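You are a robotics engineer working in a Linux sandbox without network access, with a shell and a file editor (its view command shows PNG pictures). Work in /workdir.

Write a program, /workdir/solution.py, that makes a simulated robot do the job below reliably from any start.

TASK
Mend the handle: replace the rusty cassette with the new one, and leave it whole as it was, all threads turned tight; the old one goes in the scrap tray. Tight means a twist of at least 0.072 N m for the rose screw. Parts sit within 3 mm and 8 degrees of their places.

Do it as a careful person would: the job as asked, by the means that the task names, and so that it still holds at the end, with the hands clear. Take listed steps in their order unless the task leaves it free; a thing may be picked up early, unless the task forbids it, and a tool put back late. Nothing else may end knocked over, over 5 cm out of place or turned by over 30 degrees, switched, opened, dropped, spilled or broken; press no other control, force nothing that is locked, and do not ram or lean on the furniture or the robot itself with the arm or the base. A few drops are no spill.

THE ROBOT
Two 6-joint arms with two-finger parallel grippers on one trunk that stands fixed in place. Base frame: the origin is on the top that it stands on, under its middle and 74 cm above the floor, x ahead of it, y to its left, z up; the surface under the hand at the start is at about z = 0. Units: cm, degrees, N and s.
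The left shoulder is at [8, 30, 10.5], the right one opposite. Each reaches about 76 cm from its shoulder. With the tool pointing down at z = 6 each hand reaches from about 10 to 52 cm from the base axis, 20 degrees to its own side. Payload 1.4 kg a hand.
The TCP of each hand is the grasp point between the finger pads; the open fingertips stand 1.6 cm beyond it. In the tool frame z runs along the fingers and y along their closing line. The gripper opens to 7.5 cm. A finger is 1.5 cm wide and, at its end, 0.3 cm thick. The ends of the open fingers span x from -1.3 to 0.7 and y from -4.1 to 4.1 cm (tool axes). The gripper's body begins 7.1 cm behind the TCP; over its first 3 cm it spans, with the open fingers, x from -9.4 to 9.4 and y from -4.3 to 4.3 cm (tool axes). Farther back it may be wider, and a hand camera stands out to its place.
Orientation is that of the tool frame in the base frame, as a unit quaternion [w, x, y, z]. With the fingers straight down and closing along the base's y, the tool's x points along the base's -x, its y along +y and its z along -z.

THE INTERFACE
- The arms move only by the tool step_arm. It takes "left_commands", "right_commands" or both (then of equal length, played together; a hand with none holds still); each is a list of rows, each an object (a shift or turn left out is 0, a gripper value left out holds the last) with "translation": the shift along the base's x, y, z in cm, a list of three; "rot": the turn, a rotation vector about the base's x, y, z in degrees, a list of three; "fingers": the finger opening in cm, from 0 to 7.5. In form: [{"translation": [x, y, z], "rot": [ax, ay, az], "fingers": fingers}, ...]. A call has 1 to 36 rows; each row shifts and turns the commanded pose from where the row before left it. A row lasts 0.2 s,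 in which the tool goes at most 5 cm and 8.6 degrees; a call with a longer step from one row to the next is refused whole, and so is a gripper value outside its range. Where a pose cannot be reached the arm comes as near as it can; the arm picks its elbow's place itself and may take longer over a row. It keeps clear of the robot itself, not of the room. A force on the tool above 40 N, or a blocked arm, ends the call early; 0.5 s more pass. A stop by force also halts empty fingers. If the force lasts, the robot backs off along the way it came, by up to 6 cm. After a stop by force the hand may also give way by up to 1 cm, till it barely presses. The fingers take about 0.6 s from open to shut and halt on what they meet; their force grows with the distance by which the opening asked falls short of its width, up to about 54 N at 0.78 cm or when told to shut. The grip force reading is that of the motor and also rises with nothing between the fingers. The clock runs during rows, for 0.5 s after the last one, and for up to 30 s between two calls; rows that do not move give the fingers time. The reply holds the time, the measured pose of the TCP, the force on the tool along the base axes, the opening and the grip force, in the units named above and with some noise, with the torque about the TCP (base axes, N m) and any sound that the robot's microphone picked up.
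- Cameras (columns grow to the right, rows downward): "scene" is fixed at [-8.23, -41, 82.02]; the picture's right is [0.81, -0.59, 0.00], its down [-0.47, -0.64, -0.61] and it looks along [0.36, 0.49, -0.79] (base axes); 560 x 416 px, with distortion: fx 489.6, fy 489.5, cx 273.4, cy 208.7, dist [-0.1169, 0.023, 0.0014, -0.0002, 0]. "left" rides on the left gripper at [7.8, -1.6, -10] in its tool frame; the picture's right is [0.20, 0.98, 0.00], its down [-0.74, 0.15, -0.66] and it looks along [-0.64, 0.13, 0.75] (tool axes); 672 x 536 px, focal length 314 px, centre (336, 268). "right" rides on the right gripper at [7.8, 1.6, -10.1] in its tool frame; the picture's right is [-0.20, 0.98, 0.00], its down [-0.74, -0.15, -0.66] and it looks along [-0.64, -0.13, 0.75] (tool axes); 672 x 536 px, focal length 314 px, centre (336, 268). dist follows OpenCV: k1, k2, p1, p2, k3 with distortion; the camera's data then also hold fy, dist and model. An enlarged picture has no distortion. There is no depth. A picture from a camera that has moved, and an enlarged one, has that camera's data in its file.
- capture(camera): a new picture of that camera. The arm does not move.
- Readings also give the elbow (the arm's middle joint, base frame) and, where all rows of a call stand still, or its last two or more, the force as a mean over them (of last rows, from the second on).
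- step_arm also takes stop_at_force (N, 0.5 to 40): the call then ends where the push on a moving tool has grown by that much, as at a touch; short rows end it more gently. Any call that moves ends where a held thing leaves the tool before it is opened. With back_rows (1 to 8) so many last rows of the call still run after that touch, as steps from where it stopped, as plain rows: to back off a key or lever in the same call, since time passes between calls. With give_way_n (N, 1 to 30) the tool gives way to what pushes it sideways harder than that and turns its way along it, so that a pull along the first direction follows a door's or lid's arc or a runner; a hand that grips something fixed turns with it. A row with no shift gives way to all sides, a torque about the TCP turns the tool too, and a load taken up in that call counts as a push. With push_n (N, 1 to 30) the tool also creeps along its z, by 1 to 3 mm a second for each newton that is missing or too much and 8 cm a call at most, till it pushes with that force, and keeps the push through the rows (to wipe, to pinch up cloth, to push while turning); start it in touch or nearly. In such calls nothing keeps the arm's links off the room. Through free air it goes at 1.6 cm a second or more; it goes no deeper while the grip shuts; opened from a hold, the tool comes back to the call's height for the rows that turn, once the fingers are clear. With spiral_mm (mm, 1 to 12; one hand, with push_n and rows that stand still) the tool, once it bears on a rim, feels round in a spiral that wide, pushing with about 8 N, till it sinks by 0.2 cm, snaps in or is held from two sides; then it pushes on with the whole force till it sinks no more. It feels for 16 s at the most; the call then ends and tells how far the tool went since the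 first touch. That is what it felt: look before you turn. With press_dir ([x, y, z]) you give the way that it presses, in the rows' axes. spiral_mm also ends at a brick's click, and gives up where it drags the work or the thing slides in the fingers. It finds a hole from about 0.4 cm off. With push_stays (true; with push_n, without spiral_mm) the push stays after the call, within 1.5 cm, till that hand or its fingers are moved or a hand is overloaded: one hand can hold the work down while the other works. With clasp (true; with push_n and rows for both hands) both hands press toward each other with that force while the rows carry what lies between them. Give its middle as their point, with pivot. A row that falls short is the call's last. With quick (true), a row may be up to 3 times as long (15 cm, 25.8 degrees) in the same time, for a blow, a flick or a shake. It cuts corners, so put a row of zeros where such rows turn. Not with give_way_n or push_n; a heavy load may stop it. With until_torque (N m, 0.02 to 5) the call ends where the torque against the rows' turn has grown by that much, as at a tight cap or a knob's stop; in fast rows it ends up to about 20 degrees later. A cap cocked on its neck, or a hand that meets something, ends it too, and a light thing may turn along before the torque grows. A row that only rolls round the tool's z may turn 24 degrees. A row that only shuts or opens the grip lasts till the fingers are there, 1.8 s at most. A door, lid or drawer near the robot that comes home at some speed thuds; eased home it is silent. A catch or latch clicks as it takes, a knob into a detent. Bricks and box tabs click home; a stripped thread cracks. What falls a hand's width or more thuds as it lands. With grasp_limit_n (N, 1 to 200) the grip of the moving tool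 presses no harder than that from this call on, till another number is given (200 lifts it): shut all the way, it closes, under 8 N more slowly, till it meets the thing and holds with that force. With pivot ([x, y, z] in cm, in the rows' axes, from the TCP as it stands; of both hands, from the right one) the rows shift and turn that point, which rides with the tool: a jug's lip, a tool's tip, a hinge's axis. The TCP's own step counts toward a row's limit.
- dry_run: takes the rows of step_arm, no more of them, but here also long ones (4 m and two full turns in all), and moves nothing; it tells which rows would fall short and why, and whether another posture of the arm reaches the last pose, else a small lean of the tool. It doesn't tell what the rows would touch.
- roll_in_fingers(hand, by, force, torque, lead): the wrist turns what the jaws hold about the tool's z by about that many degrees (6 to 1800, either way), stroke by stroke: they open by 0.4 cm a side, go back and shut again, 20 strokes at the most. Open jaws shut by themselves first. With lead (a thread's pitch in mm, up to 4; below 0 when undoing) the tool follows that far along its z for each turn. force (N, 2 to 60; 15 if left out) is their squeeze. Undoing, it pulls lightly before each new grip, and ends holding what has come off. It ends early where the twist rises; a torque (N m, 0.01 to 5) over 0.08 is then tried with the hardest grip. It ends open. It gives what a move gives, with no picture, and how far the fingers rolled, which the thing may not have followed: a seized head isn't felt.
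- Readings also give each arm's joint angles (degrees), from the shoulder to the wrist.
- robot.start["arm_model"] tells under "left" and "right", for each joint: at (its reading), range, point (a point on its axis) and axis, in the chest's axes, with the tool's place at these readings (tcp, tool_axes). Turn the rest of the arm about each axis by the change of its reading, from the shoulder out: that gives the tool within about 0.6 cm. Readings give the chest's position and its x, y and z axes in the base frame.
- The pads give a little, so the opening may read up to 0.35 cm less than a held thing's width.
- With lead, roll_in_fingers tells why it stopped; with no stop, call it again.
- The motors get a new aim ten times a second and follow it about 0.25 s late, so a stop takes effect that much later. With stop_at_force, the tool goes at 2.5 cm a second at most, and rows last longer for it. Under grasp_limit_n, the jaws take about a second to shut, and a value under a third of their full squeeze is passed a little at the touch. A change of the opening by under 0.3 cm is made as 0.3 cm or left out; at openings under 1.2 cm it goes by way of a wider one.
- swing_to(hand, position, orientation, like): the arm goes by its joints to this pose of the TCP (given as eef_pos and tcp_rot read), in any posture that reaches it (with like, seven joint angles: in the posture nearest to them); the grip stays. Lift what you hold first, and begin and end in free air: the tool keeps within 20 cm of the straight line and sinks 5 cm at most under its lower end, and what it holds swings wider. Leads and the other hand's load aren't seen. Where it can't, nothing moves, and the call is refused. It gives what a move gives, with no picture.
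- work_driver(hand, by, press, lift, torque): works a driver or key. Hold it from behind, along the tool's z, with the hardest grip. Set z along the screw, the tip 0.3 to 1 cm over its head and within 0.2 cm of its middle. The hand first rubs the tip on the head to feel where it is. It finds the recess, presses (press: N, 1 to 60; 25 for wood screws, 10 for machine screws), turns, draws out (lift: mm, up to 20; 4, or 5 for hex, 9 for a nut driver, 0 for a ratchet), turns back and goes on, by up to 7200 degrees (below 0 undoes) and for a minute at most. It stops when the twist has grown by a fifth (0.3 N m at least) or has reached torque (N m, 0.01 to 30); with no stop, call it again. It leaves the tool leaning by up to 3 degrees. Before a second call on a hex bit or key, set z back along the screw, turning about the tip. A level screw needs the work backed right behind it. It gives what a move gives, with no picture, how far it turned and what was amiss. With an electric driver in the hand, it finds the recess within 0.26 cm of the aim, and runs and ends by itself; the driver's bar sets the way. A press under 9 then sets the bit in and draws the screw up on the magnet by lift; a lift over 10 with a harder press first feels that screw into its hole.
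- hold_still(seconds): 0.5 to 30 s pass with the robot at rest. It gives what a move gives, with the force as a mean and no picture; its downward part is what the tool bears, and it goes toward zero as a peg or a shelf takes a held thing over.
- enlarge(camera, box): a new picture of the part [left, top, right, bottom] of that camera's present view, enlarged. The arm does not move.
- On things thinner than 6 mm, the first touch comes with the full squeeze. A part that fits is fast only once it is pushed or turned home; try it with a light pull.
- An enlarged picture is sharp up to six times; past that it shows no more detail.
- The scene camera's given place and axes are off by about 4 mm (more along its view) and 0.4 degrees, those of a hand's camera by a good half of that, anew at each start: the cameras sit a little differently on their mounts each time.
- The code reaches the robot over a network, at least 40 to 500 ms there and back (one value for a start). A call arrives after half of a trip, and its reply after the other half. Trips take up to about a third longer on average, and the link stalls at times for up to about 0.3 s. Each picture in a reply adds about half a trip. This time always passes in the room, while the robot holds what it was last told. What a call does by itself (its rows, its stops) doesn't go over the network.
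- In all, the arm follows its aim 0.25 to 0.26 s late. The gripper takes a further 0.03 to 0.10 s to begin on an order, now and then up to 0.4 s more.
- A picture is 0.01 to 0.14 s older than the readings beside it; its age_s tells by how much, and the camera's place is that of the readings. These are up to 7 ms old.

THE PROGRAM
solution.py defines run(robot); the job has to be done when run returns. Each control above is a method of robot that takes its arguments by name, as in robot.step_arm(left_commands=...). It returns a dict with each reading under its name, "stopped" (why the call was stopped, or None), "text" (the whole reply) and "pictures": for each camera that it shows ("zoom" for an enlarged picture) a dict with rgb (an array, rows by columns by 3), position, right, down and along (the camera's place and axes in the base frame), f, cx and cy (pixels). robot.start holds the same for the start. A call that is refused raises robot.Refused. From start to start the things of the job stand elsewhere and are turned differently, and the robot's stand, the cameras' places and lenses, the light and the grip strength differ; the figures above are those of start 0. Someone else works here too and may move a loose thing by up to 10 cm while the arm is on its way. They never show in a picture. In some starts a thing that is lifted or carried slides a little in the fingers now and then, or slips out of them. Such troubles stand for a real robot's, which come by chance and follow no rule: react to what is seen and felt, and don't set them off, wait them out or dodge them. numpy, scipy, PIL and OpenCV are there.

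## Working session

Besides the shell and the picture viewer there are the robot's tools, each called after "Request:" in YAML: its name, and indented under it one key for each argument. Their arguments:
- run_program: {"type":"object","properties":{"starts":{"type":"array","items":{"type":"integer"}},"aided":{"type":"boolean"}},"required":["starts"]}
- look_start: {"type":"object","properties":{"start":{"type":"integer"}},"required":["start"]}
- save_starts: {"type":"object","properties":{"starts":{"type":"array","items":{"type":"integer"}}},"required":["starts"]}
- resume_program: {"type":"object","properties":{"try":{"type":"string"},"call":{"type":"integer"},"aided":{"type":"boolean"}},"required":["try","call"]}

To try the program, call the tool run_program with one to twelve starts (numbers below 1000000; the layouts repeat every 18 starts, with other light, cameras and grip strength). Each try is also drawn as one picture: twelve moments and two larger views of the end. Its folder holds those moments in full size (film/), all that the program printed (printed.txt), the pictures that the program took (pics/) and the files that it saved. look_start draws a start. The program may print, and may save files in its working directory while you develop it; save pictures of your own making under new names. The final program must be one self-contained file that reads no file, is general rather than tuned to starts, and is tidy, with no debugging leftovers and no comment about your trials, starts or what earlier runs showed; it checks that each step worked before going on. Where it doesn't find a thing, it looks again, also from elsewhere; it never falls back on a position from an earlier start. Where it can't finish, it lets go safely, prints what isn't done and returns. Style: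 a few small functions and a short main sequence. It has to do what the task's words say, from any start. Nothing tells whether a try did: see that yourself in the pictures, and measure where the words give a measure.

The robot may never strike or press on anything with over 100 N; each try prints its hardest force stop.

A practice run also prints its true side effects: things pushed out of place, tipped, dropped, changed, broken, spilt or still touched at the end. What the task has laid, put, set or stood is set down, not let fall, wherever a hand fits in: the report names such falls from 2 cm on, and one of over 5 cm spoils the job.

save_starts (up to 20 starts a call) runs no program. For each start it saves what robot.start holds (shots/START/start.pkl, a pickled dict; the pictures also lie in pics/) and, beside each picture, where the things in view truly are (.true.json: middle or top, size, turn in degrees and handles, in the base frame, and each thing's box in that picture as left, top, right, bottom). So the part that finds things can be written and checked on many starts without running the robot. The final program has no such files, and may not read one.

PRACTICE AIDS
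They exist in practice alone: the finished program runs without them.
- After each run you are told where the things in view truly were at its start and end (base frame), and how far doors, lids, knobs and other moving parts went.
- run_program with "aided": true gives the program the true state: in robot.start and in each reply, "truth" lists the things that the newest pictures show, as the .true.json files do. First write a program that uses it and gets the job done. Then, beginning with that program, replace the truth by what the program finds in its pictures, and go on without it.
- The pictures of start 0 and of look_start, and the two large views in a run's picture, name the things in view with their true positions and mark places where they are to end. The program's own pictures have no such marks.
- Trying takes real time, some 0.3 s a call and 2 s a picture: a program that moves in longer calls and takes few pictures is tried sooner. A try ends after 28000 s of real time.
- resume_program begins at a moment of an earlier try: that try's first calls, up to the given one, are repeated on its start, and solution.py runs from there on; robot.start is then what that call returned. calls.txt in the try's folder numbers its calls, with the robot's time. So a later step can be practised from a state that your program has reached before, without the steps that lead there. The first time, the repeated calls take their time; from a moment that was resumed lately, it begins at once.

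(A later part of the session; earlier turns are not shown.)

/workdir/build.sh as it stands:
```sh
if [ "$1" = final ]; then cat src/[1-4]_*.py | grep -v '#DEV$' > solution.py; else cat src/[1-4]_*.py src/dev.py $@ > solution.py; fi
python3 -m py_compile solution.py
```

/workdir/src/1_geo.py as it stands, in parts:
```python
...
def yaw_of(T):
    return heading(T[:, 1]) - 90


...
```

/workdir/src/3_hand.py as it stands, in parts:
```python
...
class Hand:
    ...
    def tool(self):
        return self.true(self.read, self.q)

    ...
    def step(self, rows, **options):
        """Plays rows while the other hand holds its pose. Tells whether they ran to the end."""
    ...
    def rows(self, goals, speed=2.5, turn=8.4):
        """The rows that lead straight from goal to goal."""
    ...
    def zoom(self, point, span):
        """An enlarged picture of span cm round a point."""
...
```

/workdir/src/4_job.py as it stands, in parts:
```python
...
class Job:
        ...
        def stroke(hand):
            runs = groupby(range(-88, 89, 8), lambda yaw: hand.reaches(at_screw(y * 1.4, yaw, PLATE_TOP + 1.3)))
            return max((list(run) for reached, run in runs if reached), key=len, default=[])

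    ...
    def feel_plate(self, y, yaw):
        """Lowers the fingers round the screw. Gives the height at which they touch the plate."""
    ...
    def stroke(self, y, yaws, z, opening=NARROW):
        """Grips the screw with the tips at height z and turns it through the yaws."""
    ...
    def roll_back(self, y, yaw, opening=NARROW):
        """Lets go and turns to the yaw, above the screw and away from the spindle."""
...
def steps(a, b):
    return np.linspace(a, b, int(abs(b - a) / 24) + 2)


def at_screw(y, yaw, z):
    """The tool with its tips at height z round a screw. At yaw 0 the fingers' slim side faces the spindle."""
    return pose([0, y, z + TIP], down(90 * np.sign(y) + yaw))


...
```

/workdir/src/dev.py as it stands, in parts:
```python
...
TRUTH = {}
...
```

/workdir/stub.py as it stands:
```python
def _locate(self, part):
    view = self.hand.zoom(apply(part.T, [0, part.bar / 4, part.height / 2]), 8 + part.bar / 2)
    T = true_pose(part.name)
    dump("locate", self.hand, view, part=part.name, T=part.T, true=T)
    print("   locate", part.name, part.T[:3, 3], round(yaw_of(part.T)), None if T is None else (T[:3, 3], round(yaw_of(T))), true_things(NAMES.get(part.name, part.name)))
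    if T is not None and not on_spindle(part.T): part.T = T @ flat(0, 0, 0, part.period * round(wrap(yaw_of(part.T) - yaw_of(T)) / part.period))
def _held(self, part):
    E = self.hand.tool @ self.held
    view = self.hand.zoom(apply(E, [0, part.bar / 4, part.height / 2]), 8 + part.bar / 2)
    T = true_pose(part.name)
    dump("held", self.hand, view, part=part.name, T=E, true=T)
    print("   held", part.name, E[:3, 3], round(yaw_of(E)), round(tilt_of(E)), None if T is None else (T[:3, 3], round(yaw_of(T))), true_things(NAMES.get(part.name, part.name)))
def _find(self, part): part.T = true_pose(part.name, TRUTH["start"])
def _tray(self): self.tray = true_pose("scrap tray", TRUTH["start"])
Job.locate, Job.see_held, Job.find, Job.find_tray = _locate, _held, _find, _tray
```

```bash
cd /workdir; cut -c1-170 runs/025_start5/printed.txt | head -120
```

```text
=== STEP 12 bring after call 461 t 991.0
   door right 2 of 3 12.6 [0.09 0.   0.01] [-0.   -0.12 -0.1 ]
before         [([0.0, 0.0, 4.0], 0, 3.5, -86.0), ([0.0, 0.0, 4.9], 0, 4.5, -87.0), ([0.0, 1.8, 4.2], 0, 2.8), ([0.0, -1.8, 4.2], 0, 2.8)] [ 0.9 -0.9 -0.8]
   stop: stopped in row 7 (right hand): the force on the tool changed by as much as was asked; the commanded pose now l [ 0.   -1.84  6.88]
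   touch [-1.   0.2  0. ] [ 0.   -1.84  6.88]
  | back [ 0.07 -0.02  0.05] [-0.1 -0.2  0.1]
open         yaw   -41.9 M [-0.02, -0.03, -0.03] F [ 0.09 -0.24  0.5 ] w 1.44 0.0 z 7.04 [-5.0, 173.0]
grip         yaw   -41.9 M [0.0, 0.1, 0.07] F [ 0.68 -0.43  2.33] w 0.74 56.8 z 7.01 [-5.0, 173.0]
to 43        yaw   -45.5 M [-0.03, -0.03, 0.13] F [0.9 0.1 3. ] w 0.74 57.1 z 7.02 [-5.0, 173.0]
to 38        yaw   -50.7 M [0.04, -0.03, 0.11] F [ 1.3 -1.9  2.9] w 0.74 57.5 z 7.03 [-5.0, 173.0]
to 33        yaw   -56.1 M [0.04, -0.05, 0.07] F [ 0.  -0.5  2.8] w 0.74 56.9 z 7.03 [-5.0, 173.0]
to 28        yaw   -61.5 M [0.0, -0.04, 0.04] F [ 0.  -1.   3.9] w 0.7 57.4 z 7.03 [-5.0, 173.0]
to 23        yaw   -66.2 M [-0.02, 0.04, 0.06] F [ 1.  -0.6  3.3] w 0.74 57.1 z 7.03 [-5.0, 173.0]
to 18        yaw   -71.0 M [-0.01, -0.03, 0.06] F [-0.9 -0.5  0. ] w 0.74 56.9 z 7.02 [-5.0, 173.0]
to 13        yaw   -75.4 M [0.0, 0.01, 0.16] F [ 0.6 -1.   2.5] w 0.74 57.1 z 7.02 [-5.0, 173.0]
to 8         yaw   -80.5 M [0.02, -0.03, 0.12] F [-0.1 -0.4  1.8] w 0.74 57.3 z 7.02 [-5.0, 173.0]
  | back [ 0.11 -0.03  0.05] [-0.4 -0.8  0.2]
open         yaw   -41.9 M [-0.02, 0.0, 0.01] F [ 0.35 -0.05  0.57] w 1.44 0.1 z 6.99 [-5.0, 173.0]
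grip         yaw   -42.0 M [0.04, 0.09, 0.05] F [-0.05 -0.59  0.17] w 0.74 56.8 z 6.99 [-5.0, 173.0]
   stop: stopped in row 2 (right hand): the torque grew by the amount asked; the commanded pose is now the measured one [ 0.08 -1.81  6.98]
stopped in row 2 (right hand): the torque grew by the amount asked; the commanded pose is now the measured one
until 0.07   yaw   -42.8 M [0.02, -0.04, 0.0] F [-1.  -0.9  0.5] w 0.74 57.4 z 6.98 [-5.0, 173.0]
  | back [ 0.01 -0.02 -0.02] [-0.6 -0.3  0.9]
open         yaw   -42.0 M [0.04, -0.01, 0.0] F [-0.16  0.    0.49] w 1.44 0.0 z 6.99 [-5.0, 173.0]
grip         yaw   -42.0 M [-0.03, -0.03, 0.1] F [0.48 0.35 0.86] w 0.74 56.8 z 6.97 [-5.0, 173.0]
   stop: stopped in row 2 (right hand): the torque grew by the amount asked; the commanded pose is now the measured one [ 0.09 -1.76  6.97]
stopped in row 2 (right hand): the torque grew by the amount asked; the commanded pose is now the measured one
until 0.09   yaw   -43.0 M [0.01, 0.03, -0.06] F [ 0.  -0.1  0.6] w 0.74 56.4 z 6.97 [-5.0, 173.0]
  | back [ 0.   -0.01  0.05] [-0.2  0.   0.2]
open         yaw   -41.8 M [0.01, -0.02, 0.01] F [-0.07 -0.09  0.37] w 1.44 0.0 z 7.04 [-5.0, 173.0]
grip         yaw   -41.9 M [0.03, 0.04, 0.04] F [ 0.98 -0.7   2.17] w 0.74 56.6 z 7.01 [-5.0, 173.0]
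   stop: stopped in row 2 (right hand): the torque grew by the amount asked; the commanded pose is now the measured one [ 0.15 -1.84  7.02]
stopped in row 2 (right hand): the torque grew by the amount asked; the commanded pose is now the measured one
until 0.11   yaw   -43.3 M [-0.01, 0.03, -0.05] F [-0.7 -0.2  0.2] w 0.7 57.1 z 7.02 [-5.0, 173.0]
  | back [ 0.04 -0.04  0.02] [-0.8 -0.9 -0.3]
open         yaw   -41.2 M [0.01, 0.03, -0.01] F [ 0.04  0.08 -0.13] w 1.41 0.0 z 7.05 [-5.0, 173.0]
grip         yaw   -41.6 M [-0.01, 0.0, 0.05] F [ 0.97 -0.3   2.05] w 0.74 56.7 z 7.03 [-5.0, 173.0]
   stop: stopped in row 3 (right hand): the torque grew by the amount asked; the commanded pose is now the measured one [ 0.13 -1.84  7.01]
stopped in row 3 (right hand): the torque grew by the amount asked; the commanded pose is now the measured one
until 0.14   yaw   -43.5 M [0.0, -0.01, 0.03] F [ 0.  -0.3 -0.2] w 0.7 57.5 z 7.01 [-5.0, 173.0]
  | back [-0.01 -0.2  -0.05] [-0.6 -0.5 -1.8]
open         yaw   -81.8 M [0.03, -0.02, 0.0] F [-0.04 -0.23  0.19] w 1.41 0.1 z 7.08 [-5.0, 173.0]
grip         yaw   -81.8 M [-0.02, 0.01, 0.04] F [-0.6  -0.82  1.34] w 0.74 56.7 z 7.06 [-5.0, 173.0]
to 12        yaw   -78.8 M [0.02, 0.02, -0.05] F [-0.4 -0.5  1.8] w 0.74 56.9 z 7.05 [-5.0, 173.0]
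to 16        yaw   -74.6 M [0.01, 0.08, -0.02] F [-0.1 -0.4  1.3] w 0.74 56.8 z 7.06 [-5.0, 173.0]
to 20        yaw   -71.0 M [0.03, 0.03, -0.04] F [-1.1  0.   0. ] w 0.74 57.3 z 7.07 [-5.0, 174.0]
to 24        yaw   -67.0 M [-0.06, 0.1, -0.1] F [-0.6 -0.6  1.6] w 0.74 57.0 z 7.06 [-5.0, 175.0]
to 28        yaw   -63.1 M [0.03, -0.03, -0.1] F [-0.9 -1.3  0.5] w 0.74 57.0 z 7.05 [-5.0, 176.0]
to 32        yaw   -59.2 M [0.02, 0.02, -0.09] F [ 0.  -0.7  1. ] w 0.74 57.1 z 7.06 [-5.0, 177.0]
to 36        yaw   -55.2 M [-0.06, 0.05, -0.11] F [-1.3  0.2 -0.9] w 0.7 57.4 z 7.06 [-5.0, 178.0]
to 40        yaw   -51.1 M [-0.09, 0.1, -0.13] F [1.  0.  3.3] w 0.74 56.8 z 7.05 [-5.0, 179.0]
to 44        yaw   -47.1 M [0.0, 0.05, -0.11] F [-1.9 -0.8  0.2] w 0.74 57.1 z 7.04 [-5.0, -180.0]
to 48        yaw   -43.0 M [-0.03, 0.04, -0.04] F [ 0.  -0.1  1.5] w 0.74 57.0 z 7.06 [-5.0, -179.0]
  | back [-0.04  0.13  0.03] [-1.4  0.2  0.9]
open         yaw   -81.6 M [-0.01, 0.03, 0.02] F [-0.32 -0.1   0.55] w 1.44 0.0 z 7.13 [-5.0, -179.0]
grip         yaw   -81.8 M [0.04, 0.01, -0.02] F [-0.56 -1.07  1.65] w 0.74 56.8 z 7.1 [-5.0, -179.0]
to 18        yaw   -73.0 M [-0.07, 0.07, -0.06] F [-0.6  0.4 -0.5] w 0.74 57.7 z 7.11 [-5.0, -178.0]
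to 28        yaw   -62.7 M [-0.03, 0.01, -0.07] F [-0.1 -0.7  1.3] w 0.74 56.9 z 7.06 [-5.0, -178.0]
to 38        yaw   -52.9 M [-0.09, 0.02, -0.11] F [-1.4  0.3  1.3] w 0.74 56.8 z 7.05 [-5.0, -177.0]
to 48        yaw   -43.2 M [-0.03, 0.05, -0.05] F [-0.9 -0.2  0.7] w 0.74 56.6 z 7.07 [-5.0, -175.0]
  | back [-0.07  0.08  0.08] [ 0.3 -1.  -0.1]
open         yaw   -81.9 M [0.02, 0.01, 0.06] F [ 0.54 -0.12  0.26] w 1.44 0.0 z 7.08 [-5.0, -175.0]
grip         yaw   -81.8 M [0.01, 0.02, 0.0] F [-0.55 -0.76 -0.19] w 0.77 57.0 z 7.08 [-5.0, -175.0]
to 28        yaw   -62.6 M [0.02, 0.06, -0.01] F [0.4 0.3 0.6] w 0.74 56.9 z 7.07 [-5.0, -174.0]
to 48        yaw   -43.4 M [-0.09, 0.01, -0.08] F [-1.7  0.1  0.8] w 0.74 57.1 z 7.04 [-5.0, -173.0]
  | back [0.07 0.14 0.07] [-0.1 -0.8  0. ]
open         yaw   -42.0 M [-0.02, 0.03, 0.02] F [-0.42 -0.07  0.47] w 1.44 0.1 z 7.08 [-5.0, -172.0]
grip         yaw   -42.0 M [-0.03, 0.04, 0.03] F [ 0.58 -0.16  2.04] w 0.74 56.6 z 7.05 [-5.0, -172.0]
to 40        yaw   -49.0 M [-0.04, 0.01, 0.04] F [0.8 0.1 0.5] w 0.74 56.6 z 7.07 [-5.0, -172.0]
to 32        yaw   -57.3 M [0.05, -0.06, 0.17] F [-0.2 -1.  -0.5] w 0.74 56.9 z 7.05 [-5.0, -172.0]
to 24        yaw   -64.4 M [-0.01, -0.07, 0.13] F [ 1.2 -0.5  0.9] w 0.74 56.6 z 7.06 [-5.0, -173.0]
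to 16        yaw   -72.9 M [-0.09, 0.04, 0.11] F [0.6 0.8 0.7] w 0.74 57.2 z 7.07 [-5.0, -173.0]
to 8         yaw   -81.2 M [-0.05, 0.07, 0.01] F [ 1.2 -0.9  5.1] w 0.77 56.9 z 7.04 [-4.0, -173.0]
  | back [0.04 0.13 0.16] [-0.7 -1.7 -0.2]
open         yaw   -42.1 M [0.0, 0.0, -0.02] F [ 0.2  -0.19  0.2 ] w 1.47 0.1 z 6.92 [-4.0, -173.0]
grip         yaw   -42.2 M [-0.02, 0.0, -0.04] F [ 0.07 -0.05  2.33] w 0.77 56.9 z 6.89 [-4.0, -173.0]
to 40        yaw   -48.9 M [-0.02, 0.04, 0.12] F [2.5 1.4 2.2] w 0.77 57.2 z 6.92 [-4.0, -173.0]
to 32        yaw   -57.3 M [-0.1, -0.03, 0.09] F [ 0.7 -0.4  5. ] w 0.74 57.0 z 6.95 [-4.0, -173.0]
to 24        yaw   -64.5 M [-0.02, -0.03, 0.16] F [ 0.9 -0.1  3.3] w 0.74 57.2 z 6.96 [-4.0, -173.0]
to 16        yaw   -72.7 M [0.0, -0.03, 0.11] F [1.5 0.4 2.9] w 0.74 57.0 z 6.97 [-4.0, -173.0]
to 8         yaw   -81.0 M [-0.03, -0.02, 0.09] F [0.1 0.  2.6] w 0.74 56.5 z 6.98 [-4.0, -173.0]
  | back [-0.01  0.02  0.02] [-0.2 -0.3  0.4]
open         yaw   -41.9 M [0.01, 0.03, -0.01] F [-0.49 -0.36  0.68] w 1.44 0.1 z 7.04 [-4.0, -173.0]
grip         yaw   -41.9 M [0.05, 0.03, -0.02] F [-0.51 -0.32  0.31] w 0.74 56.9 z 6.97 [-4.0, -173.0]
to 40        yaw   -49.5 M [-0.04, -0.02, 0.02] F [0.7 1.  2.7] w 0.74 57.1 z 6.97 [-4.0, -173.0]
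to 32        yaw   -57.3 M [-0.12, -0.05, 0.07] F [-0.3  0.4  2.4] w 0.74 56.8 z 6.96 [-4.0, -173.0]
to 24        yaw   -64.7 M [-0.04, 0.11, 0.18] F [1.2 1.2 2.4] w 0.74 56.9 z 6.97 [-4.0, -173.0]
to 16        yaw   -72.7 M [-0.04, -0.03, 0.11] F [ 0.4 -0.4  3.8] w 0.74 56.9 z 6.97 [-4.0, -173.0]
to 8         yaw   -80.9 M [-0.03, 0.0, 0.11] F [ 0.1 -0.2  2.2] w 0.74 56.8 z 6.98 [-4.0, -173.0]
  | back [ 0.02  0.03 -0.01] [ 0.2  0.2 -0.1]
open         yaw   -41.9 M [0.02, 0.01, -0.01] F [ 0.11 -0.23  0.63] w 1.44 0.1 z 6.99 [-4.0, -173.0]
grip         yaw   -41.8 M [-0.05, 0.02, 0.0] F [-0.25 -0.69  1.15] w 0.74 57.1 z 6.96 [-4.0, -173.0]
to 40        yaw   -49.2 M [-0.02, 0.06, 0.05] F [0.7 0.7 3.4] w 0.74 57.0 z 6.95 [-4.0, -173.0]
to 32        yaw   -56.8 M [-0.06, -0.02, 0.08] F [1.1 1.  3.8] w 0.74 57.2 z 6.95 [-4.0, -173.0]
to 24        yaw   -64.6 M [-0.04, -0.08, 0.22] F [-0.2 -0.1  2.2] w 0.74 57.3 z 6.95 [-4.0, -174.0]
to 16        yaw   -73.0 M [-0.04, 0.08, 0.09] F [ 1.5 -0.9  2.9] w 0.74 57.1 z 6.98 [-4.0, -174.0]
to 8         yaw   -81.0 M [-0.06, 0.01, 0.06] F [ 0.6 -0.1  2.9] w 0.74 57.2 z 6.98 [-4.0, -174.0]
  | back [-0.03 -0.02  0.01] [-0.3 -0.4  0.2]
open         yaw   -41.9 M [0.02, 0.01, 0.03] F [ 0.14 -0.21  0.2 ] w 1.44 0.0 z 6.94 [-4.0, -174.0]
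grip         yaw   -42.0 M [-0.03, 0.03, -0.02] F [ 0.21 -0.03  0.87] w 0.74 56.6 z 6.95 [-4.0, -174.0]
to 40        yaw   -49.1 M [0.01, 0.02, 0.02] F [0.8 0.3 3.3] w 0.74 56.8 z 6.98 [-4.0, -174.0]
to 32        yaw   -57.0 M [-0.09, 0.01, 0.07] F [0.4 0.5 3.6] w 0.74 56.9 z 6.98 [-4.0, -174.0]
to 24        yaw   -64.8 M [-0.05, -0.02, 0.16] F [-0.9 -0.7  0.6] w 0.74 57.1 z 6.95 [-4.0, -174.0]
to 16        yaw   -72.7 M [-0.04, 0.03, 0.07] F [1.  0.2 2.6] w 0.74 56.8 z 6.96 [-4.0, -174.0]
to 8         yaw   -80.9 M [-0.03, 0.04, 0.07] F [1.3 0.5 4.3] w 0.74 57.2 z 6.97 [-4.0, -174.0]
  | back [ 0.01  0.01 -0.09] [-0.7  0.3 -0.1]PLAN cover right yaw 75 -> 75 lean 0 [0.  0.  3.5] 1146.5 call 645
   door right 3 of 3 1.4 [-0.01 -0.04 -0.06] [-0.07  0.03  0.09]
   locate cover [-3.9  7.   3.5] 0 (array([-3.9,  7. ,  3.5]), 0) [([29.1, -0.5, 4.8], -90.0, 0)]
   gripped 5.57 [0.08 0.48 0.29] [-0.08 -0.02  0.01]
   lifted 5.57 [-0.2 -0.1  0.5] [-0.08 -0.04  0.05]
   door right 4 of 4 0.6 [-0.02  0.02 -0.01] [ 0.01 -0.02 -0.05]
   held cover [-0.05 -0.01  9.37] 0 0 (array([ 0. , -0.1,  9.4]), 0) [([33.0, -7.6, 10.7], -90.0, 0)]
   lowered [0.8 0.9 3.8] [-0.01  0.05 -0.01] [ 0.37 -0.11  0.1 ]
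   0.4      [1.2 2.8 7.4] [-0.    0.02 -0.06] 5.57 [([33.0, -7.6, 4.9], 1, [3.6, 6.2])]
   0.6      [ 1.4  3.5 12.3] [-0.02  0.03 -0.1 ] 5.57 [([33.0, -7.6, 4.9], 1, [3.6, 6.2])]
   0.8      [ 1.9  2.7 14.6] [-0.03  0.03 -0.13] 5.57 [([33.0, -7.6, 4.9], 1, [3.5, 6.2])]
   1.0      [ 1.1  3.5 18.3] [-0.03 -0.   -0.2 ] 5.57 [([33.0, -7.6, 4.9], 1, [3.5, 6.2])]
   1.2      [ 1.   3.6 20.6] [-0.04 -0.   -0.25] 5.57 [([33.0, -7.6, 4.9], 1, [3.5, 6.2])]
   HEARD snap at 1180.8
   1.4      [ 1.8  2.5 20.6] [-0.05  0.05 -0.34] 5.57 [([33.0, -7.5, 4.8], 0, [3.5, 6.1])]
```

```bash
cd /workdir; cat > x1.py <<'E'
RESUME=("024_start5",12)
def _st(hand,note,n=1):
    M=[hand.twist]
    for _ in range(n-1): hand.step([{}]); M.append(hand.twist)
    hand.zoom([0,0,5.5],7)
    r=hand.reply; s=hand.side
    print(f"{note:12s} yaw {yaw_of(hand.tool):7.1f} M",np.array(M),'F',hand.force,'w',hand.width,'z',round(hand.tool[2,3],2),[t['yaw'] for t in TRUTH['now'] if t['name']=='rose screw'])
def torque_test(job):
    hand=job.hand; y=-1.8
    level=job.feel_plate(y,8)+.05
    def grip(yaw,**o):
        job.roll_back(y,yaw); print()
        hand.step(hand.rows([at_screw(y,yaw,level)],.8)+[{},{"fingers":0},{},{}],**o)
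    def turn(a,b,n):
        for yaw in np.linspace(a,b,n+1)[1:]:
            hand.step(hand.rows([at_screw(y,yaw,level)])+[{}]); _st(hand,f'to {yaw:.0f}',2)
    for k in range(6):
        job.stroke(y,steps(8,88),level); _st(hand,'undo')
        w=[t['yaw'] for t in TRUTH['now'] if t['name']=='rose screw'][1]
        if (w-173)%360>150: break
    for k in range(4):
        grip(68); turn(68,8,6)
    for k in range(5):
        job.stroke(y,steps(8,88),level); _st(hand,'undo')
    for k in range(10):
        grip(88)
        hand.step(hand.rows([at_screw(y,yaw,level) for yaw in steps(88,8)[1:]],turn=25)+[{}],quick=True,until_torque=.1); _st(hand,'until .1')
    for tq in (.12,.12,.15,.15,.2,.2):
        grip(48)
        hand.step(hand.rows([at_screw(y,yaw,level) for yaw in np.linspace(48,8,6)[1:]])+[{}],until_torque=tq); _st(hand,f'until {tq}')
    raise SystemExit
def plan(job,part,places): torque_test(job)
Job.plan=plan
E
sh build.sh stub.py x1.py
```

```text
(no output)
```

Request:
resume_program:
  try: "024_start5"
  call: 461
  aided: true

```text
start 5: the program ran to its end; ended at 1235 s after 194 calls; force stops 0; side effects: handle screw1 is still touched; picture: runs/026_start5/film.png
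truly, at the start (base frame, cm): new cassette middle [19.7, -23.1, 0.5], turned -162.0 degrees; rose cover middle [33.0, -7.5, 4.8], turned -90.0 degrees; door lever middle [33.0, -2.6, 8.1], turned -90.0 degrees; handle scrap top [46.1, 24.4, 0.4], turned -105.0 degrees; scrap tray middle [46.1, 24.4, 1.1], turned -105.0 degrees; door handle leaflet middle [65.0, -11.7, 13.3], turned -97.0 degrees
truly, at the end (base frame, cm): new cassette middle [33.0, -7.5, 4.0], turned -86.0 degrees; rose plate middle [33.0, -7.5, 4.9], turned -87.0 degrees; rose screw middle [33.0, -5.7, 4.2], turned -5.0 degrees; rose screw middle [33.0, -9.3, 4.2], turned -166.0 degrees; rose cover middle [29.1, -0.5, 4.8], turned -90.0 degrees; door lever middle [38.4, -10.4, 2.8], turned -90.0 degrees; rusty cassette middle [46.1, 24.6, 0.9], turned -45.0 degrees; handle scrap top [46.1, 24.4, 0.4], turned -105.0 degrees; scrap tray middle [46.1, 24.4, 1.1], turned -105.0 degrees; door handle leaflet middle [65.0, -11.7, 13.3], turned -97.0 degrees
 [ 0.  -0.4 -0.2]
until .1     yaw   -80.7 M [0.02] F [ 0.3 -0.7  6. ] w 0.0 z 7.22 [-5.0, -168.0]
  | back [ 0.08 -0.08  0.02] [-0.5 -0.7 -0.6]
   stop: stopped in row 2 (right hand): the torque grew by the amount asked; the commanded pose is now the measured one [ 0.03 -1.71  7.05]
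until .1     yaw    -4.4 M [-0.07] F [-1.3 -0.3  0.9] w 0.74 z 7.05 [-5.0, -167.0]
  | back [ 0.09 -0.18  0.06] [-0.2 -0.4 -0.5]
   stop: stopped in row 3 (right hand): the torque grew by the amount asked; the commanded pose is now the measured one [-0.1  -1.74  7.03]
until .1     yaw   -14.9 M [-0.08] F [-2.4 -0.3 -0.6] w 0.74 z 7.03 [-5.0, -167.0]
  | back [ 0.1  -0.03  0.07] [-0.6 -0.8 -0.1]
   stop: stopped in row 2 (right hand): the torque grew by the amount asked; the commanded pose is now the measured one [ 0.07 -1.71  6.98]
until .1     yaw    -4.7 M [-0.07] F [-1.   0.1 -1. ] w 0.74 z 6.98 [-5.0, -167.0]
  | back [ 0.12 -0.17  0.06] [-0.4  0.7  0.1]
   stop: stopped in row 3 (right hand): the torque grew by the amount asked; the commanded pose is now the measured one [ 0.04 -1.84  7.03]
until 0.12   yaw   -52.2 M [-0.02] F [-0.9 -0.4 -0.4] w 0.74 z 7.03 [-5.0, -166.0]
  | back [ 0.11 -0.05 -0.01] [-1.7 -1.2 -0.5]
   stop: stopped in row 3 (right hand): the torque grew by the amount asked; the commanded pose is now the measured one [ 0.04 -1.84  7.05]
until 0.12   yaw   -52.4 M [0.02] F [-0.8 -1.2 -0.2] w 0.74 z 7.05 [-5.0, -166.0]
  | back [0.06 0.07 0.02] [-1.4  0.  -0.5]
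   stop: stopped in row 3 (right hand): the torque grew by the amount asked; the commanded pose is now the measured one [ 0.07 -1.83  6.97]
until 0.15   yaw   -52.8 M [-0.02] F [-0.4 -0.3 -0.3] w 0.74 z 6.97 [-5.0, -166.0]
  | back [ 0.05 -0.04  0.02] [-0.6  0.1 -0.3]
   stop: stopped in row 3 (right hand): the torque grew by the amount asked; the commanded pose is now the measured one [ 0.08 -1.92  6.99]
until 0.15   yaw   -52.9 M [0.] F [ 0.2 -1.3 -0.2] w 0.74 z 6.99 [-5.0, -166.0]
  | back [-0.03 -0.03 -0.02] [-1.   0.1 -1.2]
   stop: stopped in row 3 (right hand): the torque grew by the amount asked; the commanded pose is now the measured one [ 0.06 -1.85  6.97]
until 0.2    yaw   -54.7 M [-0.01] F [-1.   0.1 -0.9] w 0.7 z 6.97 [-5.0, -166.0]
  | back [0. 0. 0.] [ 0.3  0.7 -0.1]
   stop: stopped in row 3 (right hand): the torque grew by the amount asked; the commanded pose is now the measured one [-0.   -1.79  6.98]
until 0.2    yaw   -56.7 M [0.] F [-1.6 -0.6  0.4] w 0.74 z 6.98 [-5.0, -166.0]
```

```bash
cd /workdir; grep -v "^  | back [^ ].*\]$" runs/026_start5/printed.txt | grep -v "| back" | cut -c1-130 | head -90
```

```text
=== STEP 12 bring after call 461 t 991.0
   door NOT SEEN right 3
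before         [([0.0, 0.0, 4.0], 0, 3.5, -86.0), ([0.0, 0.0, 4.9], 0, 4.5, -87.0), ([0.0, 1.8, 4.2], 0, 2.8), ([0.0, -1.8, 4.2], 
   stop: stopped in row 9 (right hand): the force on the tool changed by as much as was asked; the commanded pose now l [-0.01 -1.
   touch [-0.3 -0.3  0.9] [-0.01 -1.76  6.86]
undo         yaw    -3.2 M [-0.07] F [0.29 0.45 2.1 ] w 0.77 z 6.99 [-6.0, 175.0]
undo         yaw    -2.9 M [-0.09] F [-0.62 -0.03  1.27] w 0.77 z 6.99 [-6.0, 177.0]
undo         yaw    -3.1 M [-0.06] F [-0.63 -0.42  1.37] w 0.77 z 6.98 [-6.0, 179.0]
undo         yaw    -3.1 M [-0.08] F [-1.04  0.09  1.36] w 0.77 z 7.0 [-6.0, -180.0]
undo         yaw    -2.9 M [-0.06] F [-0.89  0.18  0.99] w 0.74 z 6.99 [-6.0, -178.0]
undo         yaw    -2.8 M [-0.03] F [-0.88 -0.62  1.23] w 0.74 z 7.04 [-6.0, -176.0]
to 58        yaw   -30.4 M [0.22 0.19] F [0.82 0.04 3.57] w 0.74 z 6.99 [-6.0, -177.0]
to 48        yaw   -41.0 M [0.11 0.11] F [0.55 0.19 3.3 ] w 0.74 z 6.99 [-6.0, -177.0]
to 38        yaw   -51.3 M [0.03 0.03] F [0.7  0.   2.96] w 0.7 z 7.01 [-6.0, -177.0]
to 28        yaw   -61.3 M [0.11 0.08] F [0.67 0.27 2.17] w 0.74 z 7.0 [-6.0, -177.0]
to 18        yaw   -70.7 M [0.12 0.12] F [ 0.53 -0.14  2.62] w 0.74 z 6.98 [-6.0, -177.0]
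to 8         yaw   -80.8 M [0.08 0.07] F [ 0.04 -0.96  2.29] w 0.74 z 6.98 [-6.0, -177.0]
to 58        yaw   -30.5 M [0.16 0.18] F [1.45 0.43 3.46] w 0.74 z 7.03 [-6.0, -177.0]
to 48        yaw   -40.6 M [0.09 0.11] F [ 0.21 -0.45  2.42] w 0.74 z 7.03 [-6.0, -177.0]
to 38        yaw   -51.4 M [0.03 0.  ] F [ 0.44 -0.06  3.3 ] w 0.7 z 7.03 [-6.0, -177.0]
to 28        yaw   -61.0 M [0.1  0.06] F [ 0.3  -0.13  3.03] w 0.74 z 7.02 [-6.0, -177.0]
to 18        yaw   -70.8 M [0.12 0.12] F [ 0.25 -0.58  2.54] w 0.74 z 7.03 [-6.0, -178.0]
to 8         yaw   -81.1 M [0.08 0.06] F [ 0.01 -0.67  4.11] w 0.74 z 7.03 [-6.0, -178.0]
to 58        yaw   -30.6 M [0.17 0.14] F [ 0.89 -0.19  3.96] w 0.74 z 6.97 [-6.0, -178.0]
to 48        yaw   -40.9 M [0.16 0.12] F [ 1.06 -0.22  3.69] w 0.74 z 6.97 [-6.0, -178.0]
to 38        yaw   -51.4 M [0.03 0.03] F [0.07 0.05 2.18] w 0.74 z 6.97 [-6.0, -178.0]
to 28        yaw   -61.4 M [0.06 0.01] F [0.66 0.22 3.47] w 0.74 z 6.98 [-6.0, -178.0]
to 18        yaw   -70.5 M [0.14 0.12] F [-0.01 -0.05  2.72] w 0.74 z 6.96 [-6.0, -178.0]
to 8         yaw   -81.0 M [0.09 0.06] F [-0.14 -0.23  3.28] w 0.74 z 7.0 [-6.0, -178.0]
to 58        yaw   -30.4 M [0.18 0.17] F [1.13 0.   3.7 ] w 0.74 z 6.95 [-6.0, -178.0]
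to 48        yaw   -40.7 M [0.09 0.12] F [-0.56 -0.77  1.09] w 0.74 z 6.96 [-6.0, -179.0]
to 38        yaw   -51.4 M [0.03 0.06] F [-0.15 -0.26  3.45] w 0.74 z 6.96 [-6.0, -179.0]
to 28        yaw   -61.4 M [0.03 0.03] F [ 0.1  -0.19  3.09] w 0.74 z 6.98 [-6.0, -179.0]
to 18        yaw   -70.5 M [0.15 0.11] F [ 0.38 -0.62  3.35] w 0.74 z 6.96 [-6.0, -179.0]
to 8         yaw   -80.8 M [0.11 0.08] F [ 0.32 -0.36  3.11] w 0.74 z 6.97 [-5.0, -179.0]
undo         yaw    -3.0 M [-0.03] F [-1.43  0.02  1.15] w 0.74 z 6.98 [-5.0, -177.0]
undo         yaw    -3.0 M [-0.05] F [-0.06  0.36  2.4 ] w 0.74 z 7.0 [-5.0, -175.0]
undo         yaw    -3.2 M [-0.08] F [-1.07 -0.06  1.3 ] w 0.74 z 7.0 [-5.0, -174.0]
undo         yaw    -3.2 M [-0.03] F [0.04 0.47 2.38] w 0.74 z 6.99 [-5.0, -172.0]
undo         yaw    -3.3 M [-0.06] F [-0.36  0.52  1.88] w 0.74 z 6.98 [-5.0, -170.0]
   stop: stopped in row 2 (right hand): the torque grew by the amount asked; the commanded pose is now the measured one [ 0.05 -1.
until .1     yaw    -7.0 M [-0.14] F [-0.5  0.3 -2. ] w 0.74 z 7.06 [-5.0, -170.0]
until .1     yaw   -80.5 M [0.01] F [-2.7 -1.6  6.5] w 0.0 z 7.23 [-5.0, -169.0]
until .1     yaw   -80.7 M [0.05] F [ 1.1 -1.1  7.6] w 0.0 z 7.22 [-5.0, -169.0]
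   stop: stopped in row 2 (right hand): the torque grew by the amount asked; the commanded pose is now the measured one [-0.03 -1.
until .1     yaw    -6.3 M [-0.13] F [-1.   0.4 -1.2] w 0.74 z 6.98 [-5.0, -169.0]
   stop: stopped in row 2 (right hand): the torque grew by the amount asked; the commanded pose is now the measured one [ 0.07 -1.
until .1     yaw    -4.7 M [-0.12] F [-1.4  0.3 -0.2] w 0.74 z 6.99 [-5.0, -168.0]
   stop: stopped in row 2 (right hand): the torque grew by the amount asked; the commanded pose is now the measured one [ 0.04 -1.
until .1     yaw    -4.8 M [-0.11] F [-1.   0.3  0.2] w 0.74 z 7.01 [-5.0, -168.0]
until .1     yaw   -80.7 M [0.02] F [ 0.3 -0.7  6. ] w 0.0 z 7.22 [-5.0, -168.0]
   stop: stopped in row 2 (right hand): the torque grew by the amount asked; the commanded pose is now the measured one [ 0.03 -1.
until .1     yaw    -4.4 M [-0.07] F [-1.3 -0.3  0.9] w 0.74 z 7.05 [-5.0, -167.0]
   stop: stopped in row 3 (right hand): the torque grew by the amount asked; the commanded pose is now the measured one [-0.1  -1.
until .1     yaw   -14.9 M [-0.08] F [-2.4 -0.3 -0.6] w 0.74 z 7.03 [-5.0, -167.0]
   stop: stopped in row 2 (right hand): the torque grew by the amount asked; the commanded pose is now the measured one [ 0.07 -1.
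until .1     yaw    -4.7 M [-0.07] F [-1.   0.1 -1. ] w 0.74 z 6.98 [-5.0, -167.0]
   stop: stopped in row 3 (right hand): the torque grew by the amount asked; the commanded pose is now the measured one [ 0.04 -1.
until 0.12   yaw   -52.2 M [-0.02] F [-0.9 -0.4 -0.4] w 0.74 z 7.03 [-5.0, -166.0]
   stop: stopped in row 3 (right hand): the torque grew by the amount asked; the commanded pose is now the measured one [ 0.04 -1.
until 0.12   yaw   -52.4 M [0.02] F [-0.8 -1.2 -0.2] w 0.74 z 7.05 [-5.0, -166.0]
   stop: stopped in row 3 (right hand): the torque grew by the amount asked; the commanded pose is now the measured one [ 0.07 -1.
until 0.15   yaw   -52.8 M [-0.02] F [-0.4 -0.3 -0.3] w 0.74 z 6.97 [-5.0, -166.0]
   stop: stopped in row 3 (right hand): the torque grew by the amount asked; the commanded pose is now the measured one [ 0.08 -1.
until 0.15   yaw   -52.9 M [0.] F [ 0.2 -1.3 -0.2] w 0.74 z 6.99 [-5.0, -166.0]
   stop: stopped in row 3 (right hand): the torque grew by the amount asked; the commanded pose is now the measured one [ 0.06 -1.
until 0.2    yaw   -54.7 M [-0.01] F [-1.   0.1 -0.9] w 0.7 z 6.97 [-5.0, -166.0]
   stop: stopped in row 3 (right hand): the torque grew by the amount asked; the commanded pose is now the measured one [-0.   -1.
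until 0.2    yaw   -56.7 M [0.] F [-1.6 -0.6  0.4] w 0.74 z 6.98 [-5.0, -166.0]
```

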